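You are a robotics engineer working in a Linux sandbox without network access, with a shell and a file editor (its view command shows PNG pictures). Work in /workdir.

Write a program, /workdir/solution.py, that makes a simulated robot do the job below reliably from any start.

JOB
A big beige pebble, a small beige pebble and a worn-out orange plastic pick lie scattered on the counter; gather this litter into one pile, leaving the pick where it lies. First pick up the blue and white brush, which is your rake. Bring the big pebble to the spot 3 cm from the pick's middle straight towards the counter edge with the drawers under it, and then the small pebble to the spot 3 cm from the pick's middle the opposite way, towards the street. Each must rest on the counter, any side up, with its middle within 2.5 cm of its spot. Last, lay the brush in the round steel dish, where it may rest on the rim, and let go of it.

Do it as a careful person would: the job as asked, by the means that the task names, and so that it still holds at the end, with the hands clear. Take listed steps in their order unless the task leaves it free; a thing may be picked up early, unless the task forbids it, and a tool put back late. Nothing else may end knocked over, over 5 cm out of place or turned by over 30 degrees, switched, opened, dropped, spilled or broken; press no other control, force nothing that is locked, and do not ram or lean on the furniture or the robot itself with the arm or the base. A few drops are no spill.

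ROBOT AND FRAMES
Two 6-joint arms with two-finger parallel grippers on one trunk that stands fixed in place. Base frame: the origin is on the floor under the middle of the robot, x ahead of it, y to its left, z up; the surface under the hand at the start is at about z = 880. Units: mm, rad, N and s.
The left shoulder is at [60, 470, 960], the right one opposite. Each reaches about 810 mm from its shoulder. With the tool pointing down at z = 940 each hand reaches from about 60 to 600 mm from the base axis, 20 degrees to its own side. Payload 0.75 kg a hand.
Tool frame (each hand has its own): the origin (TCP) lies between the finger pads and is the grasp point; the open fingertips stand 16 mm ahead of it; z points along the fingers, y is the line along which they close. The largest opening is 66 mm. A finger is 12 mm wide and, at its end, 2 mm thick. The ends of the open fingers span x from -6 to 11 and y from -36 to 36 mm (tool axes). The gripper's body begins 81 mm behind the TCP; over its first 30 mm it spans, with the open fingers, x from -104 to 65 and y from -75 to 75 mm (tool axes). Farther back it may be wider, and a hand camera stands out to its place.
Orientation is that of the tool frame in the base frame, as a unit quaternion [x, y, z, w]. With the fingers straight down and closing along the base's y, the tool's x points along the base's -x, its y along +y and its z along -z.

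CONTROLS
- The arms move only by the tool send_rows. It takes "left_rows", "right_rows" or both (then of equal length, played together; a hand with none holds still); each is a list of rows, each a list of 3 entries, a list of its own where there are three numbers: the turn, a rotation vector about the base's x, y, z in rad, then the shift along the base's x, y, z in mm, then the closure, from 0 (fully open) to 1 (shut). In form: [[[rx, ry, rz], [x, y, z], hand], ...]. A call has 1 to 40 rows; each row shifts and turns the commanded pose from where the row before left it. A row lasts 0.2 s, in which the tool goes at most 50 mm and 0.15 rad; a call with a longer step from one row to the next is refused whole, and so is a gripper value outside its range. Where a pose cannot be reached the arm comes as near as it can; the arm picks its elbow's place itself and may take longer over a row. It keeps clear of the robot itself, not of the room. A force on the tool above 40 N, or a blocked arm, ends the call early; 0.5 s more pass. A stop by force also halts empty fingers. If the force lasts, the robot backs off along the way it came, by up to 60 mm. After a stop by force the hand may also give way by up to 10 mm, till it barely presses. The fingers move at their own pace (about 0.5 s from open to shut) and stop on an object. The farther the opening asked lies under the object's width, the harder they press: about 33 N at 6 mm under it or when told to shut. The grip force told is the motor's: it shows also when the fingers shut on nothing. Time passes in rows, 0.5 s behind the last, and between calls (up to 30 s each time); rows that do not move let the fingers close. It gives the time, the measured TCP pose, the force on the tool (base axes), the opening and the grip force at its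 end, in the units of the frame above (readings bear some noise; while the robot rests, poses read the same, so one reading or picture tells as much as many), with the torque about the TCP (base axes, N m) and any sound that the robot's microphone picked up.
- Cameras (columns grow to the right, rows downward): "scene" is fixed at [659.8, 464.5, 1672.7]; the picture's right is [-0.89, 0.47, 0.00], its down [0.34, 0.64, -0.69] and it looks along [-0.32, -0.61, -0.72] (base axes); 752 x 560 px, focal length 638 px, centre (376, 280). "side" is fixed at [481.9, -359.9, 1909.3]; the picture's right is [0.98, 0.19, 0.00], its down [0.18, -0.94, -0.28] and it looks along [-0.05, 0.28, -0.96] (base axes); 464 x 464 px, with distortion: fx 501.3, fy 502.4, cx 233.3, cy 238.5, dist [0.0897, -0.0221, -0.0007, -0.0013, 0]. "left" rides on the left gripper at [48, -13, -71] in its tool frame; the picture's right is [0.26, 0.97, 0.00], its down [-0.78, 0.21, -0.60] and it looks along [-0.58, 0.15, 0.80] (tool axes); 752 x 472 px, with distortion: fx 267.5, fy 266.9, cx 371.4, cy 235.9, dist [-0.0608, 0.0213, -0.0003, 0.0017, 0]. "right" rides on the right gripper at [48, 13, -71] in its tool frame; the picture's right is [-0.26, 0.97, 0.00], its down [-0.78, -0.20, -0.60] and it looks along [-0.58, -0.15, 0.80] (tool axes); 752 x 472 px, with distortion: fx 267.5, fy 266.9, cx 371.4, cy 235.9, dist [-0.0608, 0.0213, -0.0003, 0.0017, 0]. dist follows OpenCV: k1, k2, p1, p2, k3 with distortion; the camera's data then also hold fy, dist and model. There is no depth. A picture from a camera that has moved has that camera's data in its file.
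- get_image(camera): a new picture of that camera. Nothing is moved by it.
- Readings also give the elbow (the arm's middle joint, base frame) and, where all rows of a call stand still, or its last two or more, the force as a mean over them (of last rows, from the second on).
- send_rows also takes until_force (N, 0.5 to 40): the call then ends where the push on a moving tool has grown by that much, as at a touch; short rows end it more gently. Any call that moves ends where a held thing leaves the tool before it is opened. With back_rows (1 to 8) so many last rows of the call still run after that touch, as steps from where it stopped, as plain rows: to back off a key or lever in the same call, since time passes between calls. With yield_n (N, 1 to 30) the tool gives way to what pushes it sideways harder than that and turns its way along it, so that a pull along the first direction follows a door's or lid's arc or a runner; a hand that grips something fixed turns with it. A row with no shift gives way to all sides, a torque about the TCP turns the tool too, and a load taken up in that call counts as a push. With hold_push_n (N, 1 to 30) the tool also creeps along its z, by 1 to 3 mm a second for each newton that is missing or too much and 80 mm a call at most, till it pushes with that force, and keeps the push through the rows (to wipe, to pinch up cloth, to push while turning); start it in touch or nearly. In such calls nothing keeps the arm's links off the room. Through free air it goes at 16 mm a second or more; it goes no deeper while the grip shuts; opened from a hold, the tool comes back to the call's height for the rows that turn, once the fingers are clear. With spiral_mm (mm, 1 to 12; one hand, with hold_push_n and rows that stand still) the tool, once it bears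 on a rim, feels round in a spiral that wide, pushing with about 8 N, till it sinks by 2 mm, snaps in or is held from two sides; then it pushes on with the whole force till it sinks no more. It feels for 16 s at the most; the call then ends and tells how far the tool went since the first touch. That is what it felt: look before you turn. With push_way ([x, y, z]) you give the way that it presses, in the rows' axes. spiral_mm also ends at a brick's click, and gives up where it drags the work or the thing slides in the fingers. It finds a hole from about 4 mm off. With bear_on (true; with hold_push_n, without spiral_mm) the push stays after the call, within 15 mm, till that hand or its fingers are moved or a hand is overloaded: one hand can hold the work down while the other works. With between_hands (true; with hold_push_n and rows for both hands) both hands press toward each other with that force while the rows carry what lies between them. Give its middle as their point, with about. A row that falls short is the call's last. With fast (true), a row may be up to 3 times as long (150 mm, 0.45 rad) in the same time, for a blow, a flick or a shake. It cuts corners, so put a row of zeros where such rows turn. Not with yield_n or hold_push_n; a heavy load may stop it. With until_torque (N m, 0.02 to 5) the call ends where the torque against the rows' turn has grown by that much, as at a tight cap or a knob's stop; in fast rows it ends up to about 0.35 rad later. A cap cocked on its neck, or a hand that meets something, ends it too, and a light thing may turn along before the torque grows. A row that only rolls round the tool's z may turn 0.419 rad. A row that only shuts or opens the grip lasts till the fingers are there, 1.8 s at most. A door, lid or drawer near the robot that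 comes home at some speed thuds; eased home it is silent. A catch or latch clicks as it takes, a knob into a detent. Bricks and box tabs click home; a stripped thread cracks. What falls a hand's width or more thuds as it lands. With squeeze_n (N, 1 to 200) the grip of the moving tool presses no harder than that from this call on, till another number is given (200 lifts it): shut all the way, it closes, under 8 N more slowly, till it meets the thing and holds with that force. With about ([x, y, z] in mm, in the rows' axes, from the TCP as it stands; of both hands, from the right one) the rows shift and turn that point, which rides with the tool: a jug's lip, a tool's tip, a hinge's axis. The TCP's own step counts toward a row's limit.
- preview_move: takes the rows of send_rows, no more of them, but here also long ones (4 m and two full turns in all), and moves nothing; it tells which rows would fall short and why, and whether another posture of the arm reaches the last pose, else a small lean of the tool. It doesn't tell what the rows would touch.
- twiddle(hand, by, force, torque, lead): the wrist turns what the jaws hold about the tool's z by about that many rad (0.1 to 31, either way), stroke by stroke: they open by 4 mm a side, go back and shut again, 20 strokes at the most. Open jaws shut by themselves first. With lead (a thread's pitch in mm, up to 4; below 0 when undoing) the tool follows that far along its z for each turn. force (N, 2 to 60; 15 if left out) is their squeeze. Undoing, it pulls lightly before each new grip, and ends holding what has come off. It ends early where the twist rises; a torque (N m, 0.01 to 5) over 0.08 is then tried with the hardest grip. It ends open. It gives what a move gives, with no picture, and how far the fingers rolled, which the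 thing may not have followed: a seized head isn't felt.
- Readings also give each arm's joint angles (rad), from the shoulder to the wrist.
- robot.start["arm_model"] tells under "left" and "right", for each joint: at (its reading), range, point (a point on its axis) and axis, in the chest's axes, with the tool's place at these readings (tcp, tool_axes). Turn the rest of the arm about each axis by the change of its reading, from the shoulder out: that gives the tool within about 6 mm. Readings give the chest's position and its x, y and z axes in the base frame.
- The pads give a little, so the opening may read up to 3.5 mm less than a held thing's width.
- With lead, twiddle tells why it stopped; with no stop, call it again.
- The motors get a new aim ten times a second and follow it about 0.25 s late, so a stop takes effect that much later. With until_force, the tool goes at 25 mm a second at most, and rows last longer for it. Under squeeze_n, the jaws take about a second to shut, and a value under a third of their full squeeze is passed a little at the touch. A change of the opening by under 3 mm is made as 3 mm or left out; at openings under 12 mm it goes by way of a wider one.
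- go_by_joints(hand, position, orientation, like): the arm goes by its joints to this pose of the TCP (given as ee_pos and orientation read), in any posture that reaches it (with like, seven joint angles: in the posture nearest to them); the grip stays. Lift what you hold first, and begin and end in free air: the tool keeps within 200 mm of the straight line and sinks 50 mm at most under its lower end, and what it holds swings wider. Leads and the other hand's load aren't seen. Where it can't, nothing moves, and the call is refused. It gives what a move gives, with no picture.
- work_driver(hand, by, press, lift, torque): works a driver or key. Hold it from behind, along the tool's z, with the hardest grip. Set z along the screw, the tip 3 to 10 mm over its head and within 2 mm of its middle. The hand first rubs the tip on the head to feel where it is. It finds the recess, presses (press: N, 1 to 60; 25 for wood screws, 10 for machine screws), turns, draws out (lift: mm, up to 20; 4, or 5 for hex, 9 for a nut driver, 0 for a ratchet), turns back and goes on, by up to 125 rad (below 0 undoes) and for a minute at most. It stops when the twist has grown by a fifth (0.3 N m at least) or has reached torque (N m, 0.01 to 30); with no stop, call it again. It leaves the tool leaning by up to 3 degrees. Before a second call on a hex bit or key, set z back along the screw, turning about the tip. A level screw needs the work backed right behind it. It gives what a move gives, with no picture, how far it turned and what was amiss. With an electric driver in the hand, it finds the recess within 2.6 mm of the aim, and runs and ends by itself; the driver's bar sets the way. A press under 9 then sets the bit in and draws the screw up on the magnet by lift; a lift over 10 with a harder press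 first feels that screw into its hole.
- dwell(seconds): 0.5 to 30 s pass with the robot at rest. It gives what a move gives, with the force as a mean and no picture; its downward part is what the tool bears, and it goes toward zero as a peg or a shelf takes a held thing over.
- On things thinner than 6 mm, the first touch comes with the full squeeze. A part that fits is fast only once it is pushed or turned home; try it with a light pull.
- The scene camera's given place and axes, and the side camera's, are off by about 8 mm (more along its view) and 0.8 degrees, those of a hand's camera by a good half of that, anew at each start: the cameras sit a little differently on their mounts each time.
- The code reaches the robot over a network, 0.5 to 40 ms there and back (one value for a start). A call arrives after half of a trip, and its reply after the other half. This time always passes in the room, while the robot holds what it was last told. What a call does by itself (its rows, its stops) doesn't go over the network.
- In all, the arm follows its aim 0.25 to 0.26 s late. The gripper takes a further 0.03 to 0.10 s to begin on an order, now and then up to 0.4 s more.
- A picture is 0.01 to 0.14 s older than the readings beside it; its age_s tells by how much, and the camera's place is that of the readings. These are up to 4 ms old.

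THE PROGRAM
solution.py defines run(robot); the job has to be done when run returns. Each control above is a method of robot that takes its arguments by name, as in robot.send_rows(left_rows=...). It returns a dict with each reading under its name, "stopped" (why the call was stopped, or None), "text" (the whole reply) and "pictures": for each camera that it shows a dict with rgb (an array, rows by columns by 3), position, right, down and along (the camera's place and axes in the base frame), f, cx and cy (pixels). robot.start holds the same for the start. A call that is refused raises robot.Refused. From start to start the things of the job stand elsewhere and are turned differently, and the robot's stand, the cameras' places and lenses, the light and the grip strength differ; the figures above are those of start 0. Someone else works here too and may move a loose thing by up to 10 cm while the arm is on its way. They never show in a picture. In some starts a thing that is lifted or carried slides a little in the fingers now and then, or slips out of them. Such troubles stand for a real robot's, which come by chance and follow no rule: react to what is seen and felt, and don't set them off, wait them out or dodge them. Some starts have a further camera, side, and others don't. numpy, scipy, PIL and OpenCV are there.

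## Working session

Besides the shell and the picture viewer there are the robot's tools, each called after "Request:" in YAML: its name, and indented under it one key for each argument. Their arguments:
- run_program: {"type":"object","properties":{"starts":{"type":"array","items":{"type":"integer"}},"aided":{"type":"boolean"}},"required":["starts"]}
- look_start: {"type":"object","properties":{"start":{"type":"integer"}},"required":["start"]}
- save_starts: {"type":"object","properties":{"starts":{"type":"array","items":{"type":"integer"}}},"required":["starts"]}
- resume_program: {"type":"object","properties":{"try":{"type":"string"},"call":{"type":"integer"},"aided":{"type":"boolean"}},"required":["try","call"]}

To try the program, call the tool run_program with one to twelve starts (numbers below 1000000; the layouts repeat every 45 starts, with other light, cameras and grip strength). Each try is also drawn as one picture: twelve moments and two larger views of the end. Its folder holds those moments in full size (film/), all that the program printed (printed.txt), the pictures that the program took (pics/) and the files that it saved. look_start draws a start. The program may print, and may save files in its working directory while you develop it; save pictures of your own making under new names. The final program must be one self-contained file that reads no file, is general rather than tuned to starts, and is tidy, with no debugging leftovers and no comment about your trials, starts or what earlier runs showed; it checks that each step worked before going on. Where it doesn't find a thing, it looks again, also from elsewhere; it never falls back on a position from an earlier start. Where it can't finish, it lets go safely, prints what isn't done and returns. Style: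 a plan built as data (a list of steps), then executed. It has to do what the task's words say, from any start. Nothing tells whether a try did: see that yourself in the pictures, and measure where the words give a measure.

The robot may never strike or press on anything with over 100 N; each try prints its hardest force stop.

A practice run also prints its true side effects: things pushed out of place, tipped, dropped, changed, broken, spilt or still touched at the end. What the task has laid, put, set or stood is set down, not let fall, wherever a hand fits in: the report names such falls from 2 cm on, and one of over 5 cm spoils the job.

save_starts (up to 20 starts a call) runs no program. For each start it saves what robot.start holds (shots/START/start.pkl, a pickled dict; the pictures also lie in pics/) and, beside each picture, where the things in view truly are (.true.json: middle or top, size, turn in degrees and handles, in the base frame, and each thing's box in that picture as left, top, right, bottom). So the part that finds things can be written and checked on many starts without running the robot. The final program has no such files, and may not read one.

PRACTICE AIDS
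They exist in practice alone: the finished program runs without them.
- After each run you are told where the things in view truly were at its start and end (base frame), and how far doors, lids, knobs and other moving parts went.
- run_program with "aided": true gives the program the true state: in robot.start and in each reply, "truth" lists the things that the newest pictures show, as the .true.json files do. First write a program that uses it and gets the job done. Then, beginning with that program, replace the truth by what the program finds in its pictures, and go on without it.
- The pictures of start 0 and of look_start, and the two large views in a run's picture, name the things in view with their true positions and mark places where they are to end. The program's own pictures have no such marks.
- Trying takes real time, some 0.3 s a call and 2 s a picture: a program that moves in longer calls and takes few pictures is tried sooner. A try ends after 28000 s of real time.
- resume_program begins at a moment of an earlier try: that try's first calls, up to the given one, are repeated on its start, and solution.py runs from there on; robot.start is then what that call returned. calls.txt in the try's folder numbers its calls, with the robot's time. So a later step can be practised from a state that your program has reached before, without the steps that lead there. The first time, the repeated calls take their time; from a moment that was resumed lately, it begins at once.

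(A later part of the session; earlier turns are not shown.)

Request:
run_program:
  starts: [474,475,476,477,478,479,480,481,482,483,484,485]

```text
start 474: the program ran to its end; ended at 232 s after 134 calls; force stops 0; side effects: none; picture: runs/030_start474/film.png
truly, at the start (base frame, mm): board brush middle [409.0, -283.0, 888.0], turned -126.0 degrees; pebble middle [327.0, -37.0, 885.0], turned -131.0 degrees; repair counter middle [636.0, 226.0, 441.0], turned -90.0 degrees; pebble middle [437.0, 69.0, 884.0], turned 90.0 degrees; steel parts dish middle [616.0, -188.0, 901.0], turned 91.0 degrees; orange opening pick middle [361.0, -143.0, 880.0], turned -90.0 degrees; lid middle [605.0, -28.0, 1090.0], turned 180.0 degrees; tool drawer middle [417.0, 37.0, 761.0], slid to 0.0 (shut 0.0, open 340.0); cleaning alcohol bottle middle [605.0, -28.0, 986.0], turned 180.0 degrees; heater temperature dial middle [546.0, -410.0, 917.0], turned to 0.0 degrees (shut -135.0, open 135.0); yellowed printed case middle [574.0, 204.0, 885.0], turned -91.0 degrees; white usb cable middle [623.0, 100.0, 885.0]; heater switch middle [550.0, -458.0, 918.0], turned to -9.0 degrees (shut -9.0, open 9.0); lid middle [700.0, -22.0, 1070.0], turned 180.0 degrees; screen heater middle [625.0, -385.0, 926.0], turned -90.0 degrees; ticket drawer middle [415.0, -415.0, 752.0], slid to 0.0 (shut 0.0, open 340.0)
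truly, at the end (base frame, mm): board brush middle [586.0, -183.0, 922.0], turned -9.0 degrees; pebble middle [328.0, -142.0, 885.0], turned -80.0 degrees; repair counter middle [636.0, 226.0, 441.0], turned -90.0 degrees; pebble middle [395.0, -140.0, 884.0], turned 52.0 degrees; steel parts dish middle [616.0, -188.0, 901.0], turned 91.0 degrees; orange opening pick middle [361.0, -143.0, 880.0], turned -90.0 degrees; lid middle [605.0, -28.0, 1090.0], turned 180.0 degrees; heater temperature dial middle [546.0, -410.0, 917.0], turned to 0.0 degrees (shut -135.0, open 135.0); cleaning alcohol bottle middle [605.0, -28.0, 986.0], turned 180.0 degrees; heater switch middle [550.0, -458.0, 918.0], turned to -9.0 degrees (shut -9.0, open 9.0); screen heater middle [625.0, -385.0, 926.0], turned -90.0 degrees; ticket drawer middle [415.0, -415.0, 752.0], slid to 0.0 (shut 0.0, open 340.0); tool drawer middle [417.0, 37.0, 761.0], slid to 0.0 (shut 0.0, open 340.0); screen cleaner trigger middle [555.0, -539.0, 1060.0], turned to -0.0 degrees (shut 0.0, open 20.0); lid middle [700.0, -22.0, 1070.0], turned 180.0 degrees
truly, parts that move: tool drawer slides from 0 (shut) to 340 (open) mm: 0 at the start, 0 to 0 on the way, 0 at the end; heater temperature dial turns from -135 (shut) to 135 (open) degrees: 0 at the start, 0 to 0 on the way, 0 at the end; heater switch turns from -9 (shut) to 9 (open) degrees: -9 at the start, -9 to -9 on the way, -9 at the end; ticket drawer slides from 0 (shut) to 340 (open) mm: 0 at the start, 0 to 0 on the way, 0 at the end; screen cleaner trigger turns from 0 (shut) to 20 (open) degrees: -0 at the start, -0 to -0 on the way, -0 at the end; hutch socket switch turns from -8 (shut) to 8 (open) degrees: -8 at the start, -8 to -8 on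 the way, -8 at the end; battery drawer slides from 0 (shut) to 340 (open) mm: 0 at the start, 0 to 0 on the way, 0 at the end
Both pebbles lie by the pick and the brush lies in the dish.

start 475: the program ran to its end; ended at 361 s after 219 calls; force stops 0; side effects: none; picture: runs/030_start475/film.png
truly, at the start (base frame, mm): board brush middle [358.0, -265.0, 888.0], turned 175.0 degrees; pebble middle [412.0, 176.0, 885.0], turned 111.0 degrees; repair counter middle [636.0, 226.0, 441.0], turned -90.0 degrees; pebble middle [355.0, 124.0, 884.0], turned -94.0 degrees; steel parts dish middle [602.0, -165.0, 901.0], turned -172.0 degrees; orange opening pick middle [421.0, 1.0, 880.0], turned -90.0 degrees; lid middle [605.0, -28.0, 1090.0], turned 180.0 degrees; tool drawer middle [417.0, 37.0, 761.0], slid to 0.0 (shut 0.0, open 340.0); cleaning alcohol bottle middle [605.0, -28.0, 986.0], turned -180.0 degrees; yellowed printed case middle [574.0, 204.0, 885.0], turned -91.0 degrees; white usb cable middle [623.0, 100.0, 885.0]; lid middle [700.0, -22.0, 1070.0], turned 180.0 degrees; heater temperature dial middle [546.0, -410.0, 917.0], turned to 0.0 degrees (shut -135.0, open 135.0)
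truly, at the end (base frame, mm): board brush middle [572.0, -167.0, 922.0], turned 1.0 degrees; pebble middle [391.0, -2.0, 885.0], turned 99.0 degrees; repair counter middle [636.0, 226.0, 441.0], turned -90.0 degrees; pebble middle [459.0, -2.0, 884.0], turned -113.0 degrees; steel parts dish middle [603.0, -165.0, 901.0], turned -171.0 degrees; orange opening pick middle [421.0, 1.0, 880.0], turned -90.0 degrees; lid middle [605.0, -28.0, 1090.0], turned 180.0 degrees; cleaning alcohol bottle middle [605.0, -28.0, 986.0], turned -180.0 degrees; tool drawer middle [417.0, 37.0, 761.0], slid to 0.0 (shut 0.0, open 340.0); heater temperature dial middle [546.0, -410.0, 917.0], turned to 0.0 degrees (shut -135.0, open 135.0); lid middle [700.0, -22.0, 1070.0], turned 180.0 degrees
truly, parts that move: tool drawer slides from 0 (shut) to 340 (open) mm: 0 at the start, 0 to 0 on the way, 0 at the end; heater temperature dial turns from -135 (shut) to 135 (open) degrees: 0 at the start, 0 to 0 on the way, 0 at the end; screen cleaner trigger turns from 0 (shut) to 20 (open) degrees: -0 at the start, -0 to -0 on the way, -0 at the end; ticket drawer slides from 0 (shut) to 340 (open) mm: 0 at the start, 0 to 0 on the way, 0 at the end; hutch socket switch turns from -8 (shut) to 8 (open) degrees: -8 at the start, -8 to -8 on the way, -8 at the end; heater switch turns from -9 (shut) to 9 (open) degrees: -9 at the start, -9 to -9 on the way, -9 at the end; battery drawer slides from 0 (shut) to 340 (open) mm: 0 at the start, 0 to 0 on the way, 0 at the end
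Both pebbles lie by the pick and the brush lies in the dish.

start 476: the program ran to its end; ended at 341 s after 197 calls; force stops 0; side effects: none; picture: runs/030_start476/film.png
truly, at the start (base frame, mm): board brush middle [353.0, -184.0, 888.0], turned -71.0 degrees; pebble middle [356.0, 150.0, 885.0], turned -19.0 degrees; repair counter middle [636.0, 176.0, 441.0], turned -90.0 degrees; pebble middle [338.0, -24.0, 884.0], turned -104.0 degrees; steel parts dish middle [574.0, -217.0, 901.0], turned -90.0 degrees; orange opening pick middle [404.0, -119.0, 880.0], turned -90.0 degrees; tool drawer middle [417.0, -13.0, 761.0], slid to 0.0 (shut 0.0, open 340.0); lid middle [605.0, -78.0, 1090.0], turned 180.0 degrees; yellowed printed case middle [574.0, 154.0, 885.0], turned -91.0 degrees; cleaning alcohol bottle middle [605.0, -78.0, 986.0], turned 180.0 degrees; white usb cable middle [623.0, 50.0, 885.0]; usb cable plug middle [681.0, 64.0, 884.0], turned -128.0 degrees; heater temperature dial middle [546.0, -460.0, 917.0], turned to 0.0 degrees (shut -135.0, open 135.0); lid middle [700.0, -72.0, 1070.0], turned 180.0 degrees; silver foil battery middle [625.0, 249.0, 885.0], turned -109.0 degrees; contact cleaner can middle [700.0, -72.0, 977.0], turned 180.0 degrees
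truly, at the end (base frame, mm): board brush middle [547.0, -201.0, 922.0], turned -29.0 degrees; pebble middle [373.0, -117.0, 885.0], turned 21.0 degrees; repair counter middle [636.0, 176.0, 441.0], turned -90.0 degrees; pebble middle [439.0, -122.0, 884.0], turned -83.0 degrees; steel parts dish middle [574.0, -217.0, 901.0], turned -90.0 degrees; orange opening pick middle [404.0, -119.0, 880.0], turned -90.0 degrees; lid middle [605.0, -78.0, 1090.0], turned 180.0 degrees; cleaning alcohol bottle middle [605.0, -78.0, 986.0], turned 180.0 degrees; heater temperature dial middle [546.0, -460.0, 917.0], turned to 0.0 degrees (shut -135.0, open 135.0); tool drawer middle [417.0, -13.0, 761.0], slid to 0.0 (shut 0.0, open 340.0); lid middle [700.0, -72.0, 1070.0], turned 180.0 degrees
truly, parts that move: tool drawer slides from 0 (shut) to 340 (open) mm: 0 at the start, 0 to 0 on the way, 0 at the end; heater temperature dial turns from -135 (shut) to 135 (open) degrees: 0 at the start, 0 to 0 on the way, 0 at the end; screen cleaner trigger turns from 0 (shut) to 20 (open) degrees: -0 at the start, -0 to -0 on the way, -0 at the end; ticket drawer slides from 0 (shut) to 340 (open) mm: 0 at the start, 0 to 0 on the way, 0 at the end; hutch socket switch turns from -8 (shut) to 8 (open) degrees: -8 at the start, -8 to -8 on the way, -8 at the end; heater switch turns from -9 (shut) to 9 (open) degrees: -9 at the start, -9 to -9 on the way, -9 at the end; battery drawer slides from 0 (shut) to 340 (open) mm: 0 at the start, 0 to 0 on the way, 0 at the end
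Both pebbles lie by the pick and the brush lies in the dish.

start 477: the program ran to its end; ended at 312 s after 200 calls; force stops 0; side effects: none; picture: runs/030_start477/film.png
truly, at the start (base frame, mm): board brush middle [406.0, -385.0, 888.0], turned 52.0 degrees; pebble middle [318.0, -19.0, 885.0], turned 22.0 degrees; repair counter middle [686.0, 176.0, 441.0], turned -90.0 degrees; pebble middle [449.0, 35.0, 884.0], turned 7.0 degrees; steel parts dish middle [666.0, -210.0, 901.0], turned -96.0 degrees; heater temperature dial middle [596.0, -460.0, 917.0], turned to 0.0 degrees (shut -135.0, open 135.0); orange opening pick middle [483.0, -179.0, 880.0], turned -90.0 degrees; tool drawer middle [467.0, -13.0, 761.0], slid to 0.0 (shut 0.0, open 340.0); screen cleaner trigger middle [605.0, -589.0, 1060.0], turned to -0.0 degrees (shut 0.0, open 20.0); heater switch middle [600.0, -508.0, 918.0], turned to -9.0 degrees (shut -9.0, open 9.0); screen heater middle [675.0, -435.0, 926.0], turned -90.0 degrees; yellowed printed case middle [624.0, 154.0, 885.0], turned -91.0 degrees; lid middle [655.0, -78.0, 1090.0], turned 180.0 degrees; ticket drawer middle [465.0, -465.0, 752.0], slid to 0.0 (shut 0.0, open 340.0); cleaning alcohol bottle middle [655.0, -78.0, 986.0], turned 180.0 degrees; screen cleaner middle [605.0, -620.0, 992.0], turned -90.0 degrees
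truly, at the end (base frame, mm): board brush middle [636.0, -211.0, 922.0], turned -1.0 degrees; pebble middle [453.0, -180.0, 885.0], turned 7.0 degrees; repair counter middle [686.0, 176.0, 441.0], turned -90.0 degrees; pebble middle [517.0, -179.0, 884.0], turned -25.0 degrees; steel parts dish middle [666.0, -210.0, 901.0], turned -95.0 degrees; heater temperature dial middle [596.0, -460.0, 917.0], turned to 0.0 degrees (shut -135.0, open 135.0); orange opening pick middle [483.0, -179.0, 880.0], turned -90.0 degrees; screen cleaner trigger middle [605.0, -589.0, 1060.0], turned to -0.0 degrees (shut 0.0, open 20.0); heater switch middle [600.0, -508.0, 918.0], turned to -9.0 degrees (shut -9.0, open 9.0); screen heater middle [675.0, -435.0, 926.0], turned -90.0 degrees; ticket drawer middle [465.0, -465.0, 752.0], slid to 0.0 (shut 0.0, open 340.0); screen cleaner middle [605.0, -620.0, 992.0], turned -90.0 degrees; lid middle [655.0, -78.0, 1090.0], turned 180.0 degrees
truly, parts that move: heater temperature dial turns from -135 (shut) to 135 (open) degrees: 0 at the start, 0 to 0 on the way, 0 at the end; tool drawer slides from 0 (shut) to 340 (open) mm: 0 at the start, 0 to 0 on the way, 0 at the end; screen cleaner trigger turns from 0 (shut) to 20 (open) degrees: -0 at the start, -0 to -0 on the way, -0 at the end; heater switch turns from -9 (shut) to 9 (open) degrees: -9 at the start, -9 to -9 on the way, -9 at the end; ticket drawer slides from 0 (shut) to 340 (open) mm: 0 at the start, 0 to 0 on the way, 0 at the end; battery drawer slides from 0 (shut) to 340 (open) mm: 0 at the start, 0 to 0 on the way, 0 at the end; hutch socket switch turns from -8 (shut) to 8 (open) degrees: -8 at the start, -8 to -8 on the way, -8 at the end
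Trying again: the brush has slipped out of the fingers.
Both pebbles lie by the pick and the brush lies in the dish.

start 478: the program ran to its end; ended at 279 s after 174 calls; force stops 0; side effects: none; picture: runs/030_start478/film.png
truly, at the start (base frame, mm): board brush middle [365.0, -190.0, 888.0], turned 56.0 degrees; pebble middle [431.0, 84.0, 885.0], turned -47.0 degrees; repair counter middle [636.0, 226.0, 441.0], turned -90.0 degrees; pebble middle [391.0, 156.0, 884.0], turned 173.0 degrees; steel parts dish middle [590.0, -145.0, 901.0], turned -90.0 degrees; orange opening pick middle [390.0, 17.0, 880.0], turned -90.0 degrees; yellowed printed case middle [574.0, 204.0, 885.0], turned -91.0 degrees; lid middle [605.0, -28.0, 1090.0], turned 180.0 degrees; cleaning alcohol bottle middle [605.0, -28.0, 986.0], turned 180.0 degrees; white usb cable middle [623.0, 100.0, 885.0]; heater switch middle [550.0, -458.0, 918.0], turned to -9.0 degrees (shut -9.0, open 9.0); screen heater middle [625.0, -385.0, 926.0], turned -90.0 degrees; screen cleaner trigger middle [555.0, -539.0, 1060.0], turned to -0.0 degrees (shut 0.0, open 20.0); silver foil battery middle [625.0, 299.0, 885.0], turned -109.0 degrees; lid middle [700.0, -22.0, 1070.0], turned 180.0 degrees; usb cable plug middle [681.0, 114.0, 884.0], turned -128.0 degrees
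truly, at the end (base frame, mm): board brush middle [559.0, -150.0, 922.0], turned 5.0 degrees; pebble middle [361.0, 16.0, 885.0], turned -40.0 degrees; repair counter middle [636.0, 226.0, 441.0], turned -90.0 degrees; pebble middle [425.0, 18.0, 884.0], turned -160.0 degrees; steel parts dish middle [590.0, -145.0, 901.0], turned -90.0 degrees; orange opening pick middle [390.0, 17.0, 880.0], turned -90.0 degrees; lid middle [605.0, -28.0, 1090.0], turned 180.0 degrees; cleaning alcohol bottle middle [605.0, -28.0, 986.0], turned 180.0 degrees; screen heater middle [625.0, -385.0, 926.0], turned -90.0 degrees; heater switch middle [550.0, -458.0, 918.0], turned to -9.0 degrees (shut -9.0, open 9.0); lid middle [700.0, -22.0, 1070.0], turned 180.0 degrees; contact cleaner can middle [700.0, -22.0, 977.0], turned 180.0 degrees; hutch socket switch middle [760.0, -207.0, 985.0], turned to -8.0 degrees (shut -8.0, open 8.0); screen cleaner middle [555.0, -570.0, 992.0], turned -90.0 degrees; white usb cable middle [623.0, 100.0, 885.0]
truly, parts that move: heater switch turns from -9 (shut) to 9 (open) degrees: -9 at the start, -9 to -9 on the way, -9 at the end; screen cleaner trigger turns from 0 (shut) to 20 (open) degrees: -0 at the start, -0 to -0 on the way, -0 at the end; hutch socket switch turns from -8 (shut) to 8 (open) degrees: -8 at the start, -8 to -8 on the way, -8 at the end; tool drawer slides from 0 (shut) to 340 (open) mm: 0 at the start, 0 to 0 on the way, 0 at the end; heater temperature dial turns from -135 (shut) to 135 (open) degrees: 0 at the start, 0 to 0 on the way, 0 at the end; ticket drawer slides from 0 (shut) to 340 (open) mm: 0 at the start, 0 to 0 on the way, 0 at the end; battery drawer slides from 0 (shut) to 340 (open) mm: 0 at the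 start, 0 to 0 on the way, 0 at the end
Trying again: the brush has slipped out of the fingers.
Both pebbles lie by the pick and the brush lies in the dish.

start 479: the program ran to its end; ended at 295 s after 187 calls; force stops 0; side effects: none; picture: runs/030_start479/film.png
truly, at the start (base frame, mm): board brush middle [448.0, -231.0, 888.0], turned 108.0 degrees; pebble middle [413.0, -1.0, 885.0], turned -155.0 degrees; repair counter middle [686.0, 126.0, 441.0], turned -90.0 degrees; pebble middle [437.0, 80.0, 884.0], turned 0.0 degrees; steel parts dish middle [608.0, -273.0, 901.0], turned 176.0 degrees; orange opening pick middle [526.0, -47.0, 880.0], turned -90.0 degrees; lid middle [655.0, -128.0, 1090.0], turned 180.0 degrees; yellowed printed case middle [624.0, 104.0, 885.0], turned -91.0 degrees; cleaning alcohol bottle middle [655.0, -128.0, 986.0], turned -180.0 degrees; white usb cable middle [673.0, 0.0, 885.0]; silver foil battery middle [675.0, 199.0, 885.0], turned -109.0 degrees; heater temperature dial middle [596.0, -510.0, 917.0], turned to 0.0 degrees (shut -135.0, open 135.0); sim eject pin middle [680.0, 208.0, 884.0], turned 121.0 degrees; lid middle [750.0, -122.0, 1070.0], turned 180.0 degrees; contact cleaner can middle [750.0, -122.0, 977.0], turned 180.0 degrees; gold precision screwdriver middle [660.0, 316.0, 885.0], turned 96.0 degrees
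truly, at the end (base frame, mm): board brush middle [581.0, -260.0, 921.0], turned -27.0 degrees; pebble middle [490.0, -46.0, 885.0], turned -123.0 degrees; repair counter middle [686.0, 126.0, 441.0], turned -90.0 degrees; pebble middle [565.0, -45.0, 884.0], turned -64.0 degrees; steel parts dish middle [608.0, -273.0, 901.0], turned 176.0 degrees; orange opening pick middle [526.0, -47.0, 880.0], turned -90.0 degrees; lid middle [655.0, -128.0, 1090.0], turned 180.0 degrees; cleaning alcohol bottle middle [655.0, -128.0, 986.0], turned -180.0 degrees; tool drawer middle [467.0, -63.0, 761.0], slid to 0.0 (shut 0.0, open 340.0); heater temperature dial middle [596.0, -510.0, 917.0], turned to 0.0 degrees (shut -135.0, open 135.0); lid middle [750.0, -122.0, 1070.0], turned 180.0 degrees; contact cleaner can middle [750.0, -122.0, 977.0], turned 180.0 degrees; white usb cable middle [673.0, 0.0, 885.0]; ticket drawer middle [466.0, -515.0, 752.0], slid to 0.0 (shut 0.0, open 340.0); screen heater middle [675.0, -485.0, 926.0], turned -90.0 degrees; heater switch middle [600.0, -558.0, 918.0], turned to -9.0 degrees (shut -9.0, open 9.0)
truly, parts that move: heater temperature dial turns from -135 (shut) to 135 (open) degrees: 0 at the start, 0 to 0 on the way, 0 at the end; ticket drawer slides from 0 (shut) to 340 (open) mm: 0 at the start, 0 to 0 on the way, 0 at the end; heater switch turns from -9 (shut) to 9 (open) degrees: -9 at the start, -9 to -9 on the way, -9 at the end; screen cleaner trigger turns from 0 (shut) to 20 (open) degrees: -0 at the start, -0 to -0 on the way, -0 at the end; tool drawer slides from 0 (shut) to 340 (open) mm: 0 at the start, 0 to 0 on the way, 0 at the end; hutch socket switch turns from -8 (shut) to 8 (open) degrees: -8 at the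 start, -8 to -8 on the way, -8 at the end; battery drawer slides from 0 (shut) to 340 (open) mm: 0 at the start, 0 to 0 on the way, 0 at the end
Both pebbles lie by the pick and the brush lies in the dish.

start 480: the program ran to its end; ended at 275 s after 153 calls; force stops 0; side effects: none; picture: runs/030_start480/film.png
truly, at the start (base frame, mm): board brush middle [297.0, -389.0, 888.0], turned -154.0 degrees; pebble middle [260.0, 116.0, 885.0], turned 70.0 degrees; repair counter middle [636.0, 176.0, 441.0], turned -90.0 degrees; pebble middle [466.0, 17.0, 884.0], turned -171.0 degrees; steel parts dish middle [667.0, -214.0, 901.0], turned -170.0 degrees; orange opening pick middle [424.0, -94.0, 880.0], turned -90.0 degrees; tool drawer middle [417.0, -13.0, 761.0], slid to 0.0 (shut 0.0, open 340.0); yellowed printed case middle [574.0, 154.0, 885.0], turned -91.0 degrees; lid middle [605.0, -78.0, 1090.0], turned 180.0 degrees; cleaning alcohol bottle middle [605.0, -78.0, 986.0], turned 180.0 degrees; white usb cable middle [623.0, 50.0, 885.0]; heater temperature dial middle [546.0, -460.0, 917.0], turned to 0.0 degrees (shut -135.0, open 135.0); screen cleaner trigger middle [555.0, -589.0, 1060.0], turned to -0.0 degrees (shut 0.0, open 20.0); heater switch middle [550.0, -508.0, 918.0], turned to -9.0 degrees (shut -9.0, open 9.0); screen heater middle [625.0, -435.0, 926.0], turned -90.0 degrees; usb cable plug middle [681.0, 64.0, 884.0], turned -128.0 degrees
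truly, at the end (base frame, mm): board brush middle [623.0, -219.0, 924.0], turned 0.0 degrees; pebble middle [394.0, -94.0, 885.0], turned 27.0 degrees; repair counter middle [636.0, 176.0, 441.0], turned -90.0 degrees; pebble middle [458.0, -98.0, 884.0], turned 155.0 degrees; steel parts dish middle [667.0, -214.0, 901.0], turned -170.0 degrees; orange opening pick middle [424.0, -94.0, 880.0], turned -90.0 degrees; lid middle [605.0, -78.0, 1090.0], turned 180.0 degrees; heater temperature dial middle [546.0, -460.0, 917.0], turned to 0.0 degrees (shut -135.0, open 135.0); screen cleaner trigger middle [555.0, -589.0, 1060.0], turned to -0.0 degrees (shut 0.0, open 20.0); heater switch middle [550.0, -508.0, 918.0], turned to -9.0 degrees (shut -9.0, open 9.0); cleaning alcohol bottle middle [605.0, -78.0, 986.0], turned 180.0 degrees; screen heater middle [625.0, -435.0, 926.0], turned -90.0 degrees
truly, parts that move: tool drawer slides from 0 (shut) to 340 (open) mm: 0 at the start, 0 to 0 on the way, 0 at the end; heater temperature dial turns from -135 (shut) to 135 (open) degrees: 0 at the start, 0 to 0 on the way, 0 at the end; screen cleaner trigger turns from 0 (shut) to 20 (open) degrees: -0 at the start, -0 to -0 on the way, -0 at the end; heater switch turns from -9 (shut) to 9 (open) degrees: -9 at the start, -9 to -9 on the way, -9 at the end; ticket drawer slides from 0 (shut) to 340 (open) mm: 0 at the start, 0 to 0 on the way, 0 at the end; hutch socket switch turns from -8 (shut) to 8 (open) degrees: -8 at the start, -8 to -8 on the way, -8 at the end; battery drawer slides from 0 (shut) to 340 (open) mm: 0 at the start, 0 to 0 on the way, 0 at the end
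Both pebbles lie by the pick and the brush lies in the dish.

start 481: the program ran to its end; ended at 280 s after 148 calls; force stops 0; side effects: none; picture: runs/030_start481/film.png
truly, at the start (base frame, mm): board brush middle [426.0, -454.0, 888.0], turned 47.0 degrees; pebble middle [414.0, 39.0, 885.0], turned -26.0 degrees; repair counter middle [636.0, 126.0, 441.0], turned -90.0 degrees; pebble middle [347.0, -15.0, 884.0], turned -8.0 degrees; steel parts dish middle [597.0, -271.0, 901.0], turned 23.0 degrees; orange opening pick middle [451.0, -86.0, 880.0], turned -90.0 degrees; tool drawer middle [417.0, -63.0, 761.0], slid to 0.0 (shut 0.0, open 340.0); lid middle [605.0, -128.0, 1090.0], turned 180.0 degrees; yellowed printed case middle [574.0, 104.0, 885.0], turned -91.0 degrees; cleaning alcohol bottle middle [605.0, -128.0, 986.0], turned -180.0 degrees; white usb cable middle [623.0, 0.0, 885.0]; heater temperature dial middle [546.0, -510.0, 917.0], turned to 0.0 degrees (shut -135.0, open 135.0); usb cable plug middle [681.0, 14.0, 884.0], turned -128.0 degrees; lid middle [700.0, -122.0, 1070.0], turned 180.0 degrees; contact cleaner can middle [700.0, -122.0, 977.0], turned 180.0 degrees; silver foil battery middle [625.0, 199.0, 885.0], turned -109.0 degrees
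truly, at the end (base frame, mm): board brush middle [565.0, -267.0, 922.0], turned -9.0 degrees; pebble middle [422.0, -85.0, 885.0], turned 8.0 degrees; repair counter middle [636.0, 126.0, 441.0], turned -90.0 degrees; pebble middle [494.0, -88.0, 884.0], turned -7.0 degrees; steel parts dish middle [597.0, -271.0, 901.0], turned 23.0 degrees; lid middle [605.0, -128.0, 1090.0], turned 180.0 degrees; orange opening pick middle [451.0, -86.0, 880.0], turned -90.0 degrees; cleaning alcohol bottle middle [605.0, -128.0, 986.0], turned -180.0 degrees; heater temperature dial middle [546.0, -510.0, 917.0], turned to 0.0 degrees (shut -135.0, open 135.0); lid middle [700.0, -122.0, 1070.0], turned 180.0 degrees; heater switch middle [550.0, -558.0, 918.0], turned to -9.0 degrees (shut -9.0, open 9.0); screen heater middle [625.0, -485.0, 926.0], turned -90.0 degrees; screen cleaner trigger middle [555.0, -639.0, 1060.0], turned to -0.0 degrees (shut 0.0, open 20.0)
truly, parts that move: tool drawer slides from 0 (shut) to 340 (open) mm: 0 at the start, 0 to 0 on the way, 0 at the end; heater temperature dial turns from -135 (shut) to 135 (open) degrees: 0 at the start, 0 to 0 on the way, 0 at the end; heater switch turns from -9 (shut) to 9 (open) degrees: -9 at the start, -9 to -9 on the way, -9 at the end; screen cleaner trigger turns from 0 (shut) to 20 (open) degrees: -0 at the start, -0 to -0 on the way, -0 at the end; ticket drawer slides from 0 (shut) to 340 (open) mm: 0 at the start, 0 to 0 on the way, 0 at the end; hutch socket switch turns from -8 (shut) to 8 (open) degrees: -8 at the start, -8 to -8 on the way, -8 at the end; battery drawer slides from 0 (shut) to 340 (open) mm: 0 at the start, 0 to 0 on the way, 0 at the end
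Both pebbles lie by the pick and the brush lies in the dish.

start 482: the program ran to its end; ended at 269 s after 147 calls; force stops 0; side effects: none; picture: runs/030_start482/film.png
truly, at the start (base frame, mm): board brush middle [451.0, -412.0, 888.0], turned -92.0 degrees; pebble middle [318.0, 65.0, 885.0], turned 165.0 degrees; repair counter middle [686.0, 126.0, 441.0], turned -90.0 degrees; pebble middle [451.0, -31.0, 884.0], turned 172.0 degrees; steel parts dish middle [701.0, -270.0, 901.0], turned 13.0 degrees; orange opening pick middle [356.0, -135.0, 880.0], turned -90.0 degrees; heater temperature dial middle [596.0, -510.0, 917.0], turned to 0.0 degrees (shut -135.0, open 135.0); tool drawer middle [467.0, -63.0, 761.0], slid to 0.0 (shut 0.0, open 340.0); heater switch middle [600.0, -558.0, 918.0], turned to -9.0 degrees (shut -9.0, open 9.0); screen cleaner trigger middle [605.0, -639.0, 1060.0], turned to -0.0 degrees (shut 0.0, open 20.0); lid middle [655.0, -128.0, 1090.0], turned 180.0 degrees; screen heater middle [675.0, -485.0, 926.0], turned -90.0 degrees; yellowed printed case middle [624.0, 104.0, 885.0], turned -91.0 degrees; cleaning alcohol bottle middle [655.0, -128.0, 986.0], turned -180.0 degrees; ticket drawer middle [466.0, -515.0, 752.0], slid to 0.0 (shut 0.0, open 340.0); screen cleaner middle [605.0, -670.0, 992.0], turned -90.0 degrees
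truly, at the end (base frame, mm): board brush middle [664.0, -271.0, 923.0], turned 0.0 degrees; pebble middle [325.0, -140.0, 885.0], turned 79.0 degrees; repair counter middle [686.0, 126.0, 441.0], turned -90.0 degrees; pebble middle [392.0, -139.0, 884.0], turned -165.0 degrees; steel parts dish middle [701.0, -270.0, 901.0], turned 13.0 degrees; heater temperature dial middle [596.0, -510.0, 917.0], turned to 0.0 degrees (shut -135.0, open 135.0); orange opening pick middle [356.0, -135.0, 880.0], turned -90.0 degrees; heater switch middle [600.0, -558.0, 918.0], turned to -9.0 degrees (shut -9.0, open 9.0); screen cleaner trigger middle [605.0, -639.0, 1060.0], turned to -0.0 degrees (shut 0.0, open 20.0); lid middle [655.0, -128.0, 1090.0], turned 180.0 degrees; screen heater middle [675.0, -485.0, 926.0], turned -90.0 degrees; cleaning alcohol bottle middle [655.0, -128.0, 986.0], turned -180.0 degrees; ticket drawer middle [466.0, -515.0, 752.0], slid to 0.0 (shut 0.0, open 340.0); screen cleaner middle [605.0, -670.0, 992.0], turned -90.0 degrees
truly, parts that move: heater temperature dial turns from -135 (shut) to 135 (open) degrees: 0 at the start, 0 to 0 on the way, 0 at the end; tool drawer slides from 0 (shut) to 340 (open) mm: 0 at the start, 0 to 0 on the way, 0 at the end; heater switch turns from -9 (shut) to 9 (open) degrees: -9 at the start, -9 to -9 on the way, -9 at the end; screen cleaner trigger turns from 0 (shut) to 20 (open) degrees: -0 at the start, -0 to -0 on the way, -0 at the end; ticket drawer slides from 0 (shut) to 340 (open) mm: 0 at the start, 0 to 0 on the way, 0 at the end; hutch socket switch turns from -8 (shut) to 8 (open) degrees: -8 at the start, -8 to -8 on the way, -8 at the end; battery drawer slides from 0 (shut) to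 340 (open) mm: 0 at the start, 0 to 0 on the way, 0 at the end
Both pebbles lie by the pick and the brush lies in the dish.

start 483: the program ran to its end; ended at 301 s after 185 calls; force stops 0; side effects: none; picture: runs/030_start483/film.png
truly, at the start (base frame, mm): board brush middle [440.0, -248.0, 888.0], turned -106.0 degrees; pebble middle [421.0, 64.0, 885.0], turned -58.0 degrees; repair counter middle [686.0, 176.0, 441.0], turned -90.0 degrees; pebble middle [328.0, 80.0, 884.0], turned 103.0 degrees; steel parts dish middle [721.0, -219.0, 901.0], turned 161.0 degrees; orange opening pick middle [504.0, 14.0, 880.0], turned -90.0 degrees; tool drawer middle [467.0, -13.0, 761.0], slid to 0.0 (shut 0.0, open 340.0); lid middle [655.0, -78.0, 1090.0], turned 180.0 degrees; heater temperature dial middle [596.0, -460.0, 917.0], turned to 0.0 degrees (shut -135.0, open 135.0); cleaning alcohol bottle middle [655.0, -78.0, 986.0], turned -180.0 degrees; yellowed printed case middle [624.0, 154.0, 885.0], turned -91.0 degrees; heater switch middle [600.0, -508.0, 918.0], turned to -9.0 degrees (shut -9.0, open 9.0); ticket drawer middle [466.0, -465.0, 752.0], slid to 0.0 (shut 0.0, open 340.0); screen heater middle [675.0, -435.0, 926.0], turned -90.0 degrees; white usb cable middle [673.0, 50.0, 885.0]; screen cleaner trigger middle [605.0, -589.0, 1060.0], turned to -0.0 degrees (shut 0.0, open 20.0)
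truly, at the end (base frame, mm): board brush middle [682.0, -220.0, 923.0], turned 1.0 degrees; pebble middle [470.0, 12.0, 885.0], turned -47.0 degrees; repair counter middle [686.0, 176.0, 441.0], turned -90.0 degrees; pebble middle [539.0, 14.0, 884.0], turned -171.0 degrees; steel parts dish middle [721.0, -219.0, 901.0], turned 161.0 degrees; lid middle [655.0, -78.0, 1090.0], turned 180.0 degrees; orange opening pick middle [504.0, 14.0, 880.0], turned -90.0 degrees; heater temperature dial middle [596.0, -460.0, 917.0], turned to 0.0 degrees (shut -135.0, open 135.0); cleaning alcohol bottle middle [655.0, -78.0, 986.0], turned -180.0 degrees; heater switch middle [600.0, -508.0, 918.0], turned to -9.0 degrees (shut -9.0, open 9.0); screen heater middle [675.0, -435.0, 926.0], turned -90.0 degrees; ticket drawer middle [466.0, -465.0, 752.0], slid to 0.0 (shut 0.0, open 340.0); tool drawer middle [467.0, -13.0, 761.0], slid to 0.0 (shut 0.0, open 340.0); screen cleaner trigger middle [605.0, -589.0, 1060.0], turned to -0.0 degrees (shut 0.0, open 20.0); lid middle [750.0, -72.0, 1070.0], turned 180.0 degrees
truly, parts that move: tool drawer slides from 0 (shut) to 340 (open) mm: 0 at the start, 0 to 0 on the way, 0 at the end; heater temperature dial turns from -135 (shut) to 135 (open) degrees: 0 at the start, 0 to 0 on the way, 0 at the end; heater switch turns from -9 (shut) to 9 (open) degrees: -9 at the start, -9 to -9 on the way, -9 at the end; ticket drawer slides from 0 (shut) to 340 (open) mm: 0 at the start, 0 to 0 on the way, 0 at the end; screen cleaner trigger turns from 0 (shut) to 20 (open) degrees: -0 at the start, -0 to -0 on the way, -0 at the end; hutch socket switch turns from -8 (shut) to 8 (open) degrees: -8 at the start, -8 to -8 on the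 way, -8 at the end; battery drawer slides from 0 (shut) to 340 (open) mm: 0 at the start, 0 to 0 on the way, 0 at the end
Both pebbles lie by the pick and the brush lies in the dish.

start 484: the program ran to its end; ended at 228 s after 140 calls; force stops 0; side effects: none; picture: runs/030_start484/film.png
truly, at the start (base frame, mm): board brush middle [337.0, -256.0, 888.0], turned -55.0 degrees; pebble middle [345.0, 198.0, 885.0], turned 41.0 degrees; repair counter middle [686.0, 226.0, 441.0], turned -90.0 degrees; pebble middle [529.0, -9.0, 884.0], turned -8.0 degrees; steel parts dish middle [661.0, -153.0, 901.0], turned 178.0 degrees; orange opening pick middle [378.0, 31.0, 880.0], turned -90.0 degrees; tool drawer middle [467.0, 37.0, 761.0], slid to 0.0 (shut 0.0, open 340.0); yellowed printed case middle [624.0, 204.0, 885.0], turned -91.0 degrees; lid middle [655.0, -28.0, 1090.0], turned 180.0 degrees; cleaning alcohol bottle middle [655.0, -28.0, 986.0], turned -180.0 degrees; white usb cable middle [673.0, 100.0, 885.0]; silver foil battery middle [675.0, 299.0, 885.0], turned -109.0 degrees; usb cable plug middle [731.0, 114.0, 884.0], turned -128.0 degrees
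truly, at the end (base frame, mm): board brush middle [625.0, -155.0, 923.0], turned 4.0 degrees; pebble middle [346.0, 32.0, 885.0], turned 36.0 degrees; repair counter middle [686.0, 226.0, 441.0], turned -90.0 degrees; pebble middle [414.0, 31.0, 884.0], turned -16.0 degrees; steel parts dish middle [661.0, -153.0, 901.0], turned 178.0 degrees; orange opening pick middle [378.0, 31.0, 880.0], turned -90.0 degrees; tool drawer middle [467.0, 37.0, 761.0], slid to 0.0 (shut 0.0, open 340.0); lid middle [655.0, -28.0, 1090.0], turned 180.0 degrees; cleaning alcohol bottle middle [655.0, -28.0, 986.0], turned -180.0 degrees
truly, parts that move: tool drawer slides from 0 (shut) to 340 (open) mm: 0 at the start, 0 to 0 on the way, 0 at the end; heater temperature dial turns from -135 (shut) to 135 (open) degrees: 0 at the start, 0 to 0 on the way, 0 at the end; screen cleaner trigger turns from 0 (shut) to 20 (open) degrees: -0 at the start, -0 to -0 on the way, -0 at the end; ticket drawer slides from 0 (shut) to 340 (open) mm: 0 at the start, 0 to 0 on the way, 0 at the end; heater switch turns from -9 (shut) to 9 (open) degrees: -9 at the start, -9 to -9 on the way, -9 at the end; battery drawer slides from 0 (shut) to 340 (open) mm: 0 at the start, 0 to 0 on the way, 0 at the end; hutch socket switch turns from -8 (shut) to 8 (open) degrees: -8 at the start, -8 to -8 on the way, -8 at the end
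Both pebbles lie by the pick and the brush lies in the dish.

start 485: the program ran to its end; ended at 319 s after 199 calls; force stops 0; side effects: none; picture: runs/030_start485/film.png
truly, at the start (base frame, mm): board brush middle [421.0, -393.0, 888.0], turned 154.0 degrees; pebble middle [390.0, -124.0, 885.0], turned -95.0 degrees; repair counter middle [636.0, 126.0, 441.0], turned -90.0 degrees; pebble middle [415.0, 126.0, 884.0], turned -77.0 degrees; steel parts dish middle [605.0, -256.0, 901.0], turned -97.0 degrees; orange opening pick middle [353.0, -270.0, 880.0], turned -90.0 degrees; tool drawer middle [417.0, -63.0, 761.0], slid to 0.0 (shut 0.0, open 340.0); yellowed printed case middle [574.0, 104.0, 885.0], turned -91.0 degrees; heater temperature dial middle [546.0, -510.0, 917.0], turned to 0.0 degrees (shut -135.0, open 135.0); lid middle [605.0, -128.0, 1090.0], turned 180.0 degrees; cleaning alcohol bottle middle [605.0, -128.0, 986.0], turned -180.0 degrees; screen cleaner trigger middle [555.0, -639.0, 1060.0], turned to -0.0 degrees (shut 0.0, open 20.0); heater switch middle [550.0, -558.0, 918.0], turned to -9.0 degrees (shut -9.0, open 9.0); white usb cable middle [623.0, 0.0, 885.0]; screen heater middle [625.0, -485.0, 926.0], turned -90.0 degrees; screen cleaner middle [555.0, -670.0, 992.0], turned -90.0 degrees
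truly, at the end (base frame, mm): board brush middle [575.0, -254.0, 922.0], turned -5.0 degrees; pebble middle [320.0, -268.0, 885.0], turned -15.0 degrees; repair counter middle [636.0, 126.0, 441.0], turned -90.0 degrees; pebble middle [387.0, -271.0, 884.0], turned -56.0 degrees; steel parts dish middle [605.0, -256.0, 901.0], turned -97.0 degrees; orange opening pick middle [353.0, -270.0, 880.0], turned -90.0 degrees; heater temperature dial middle [546.0, -510.0, 917.0], turned to 0.0 degrees (shut -135.0, open 135.0); screen cleaner trigger middle [555.0, -639.0, 1060.0], turned to -0.0 degrees (shut 0.0, open 20.0); heater switch middle [550.0, -558.0, 918.0], turned to -9.0 degrees (shut -9.0, open 9.0); lid middle [605.0, -128.0, 1090.0], turned 180.0 degrees; screen heater middle [625.0, -485.0, 926.0], turned -90.0 degrees; cleaning alcohol bottle middle [605.0, -128.0, 986.0], turned -180.0 degrees; screen cleaner middle [555.0, -670.0, 992.0], turned -90.0 degrees; ticket drawer middle [416.0, -515.0, 752.0], slid to 0.0 (shut 0.0, open 340.0)
truly, parts that move: tool drawer slides from 0 (shut) to 340 (open) mm: 0 at the start, 0 to 0 on the way, 0 at the end; heater temperature dial turns from -135 (shut) to 135 (open) degrees: 0 at the start, 0 to 0 on the way, 0 at the end; screen cleaner trigger turns from 0 (shut) to 20 (open) degrees: -0 at the start, -0 to -0 on the way, -0 at the end; heater switch turns from -9 (shut) to 9 (open) degrees: -9 at the start, -9 to -9 on the way, -9 at the end; ticket drawer slides from 0 (shut) to 340 (open) mm: 0 at the start, 0 to 0 on the way, 0 at the end; hutch socket switch turns from -8 (shut) to 8 (open) degrees: -8 at the start, -8 to -8 on the way, -8 at the end; battery drawer slides from 0 (shut) to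 340 (open) mm: 0 at the start, 0 to 0 on the way, 0 at the end
Both pebbles lie by the pick and the brush lies in the dish.
```

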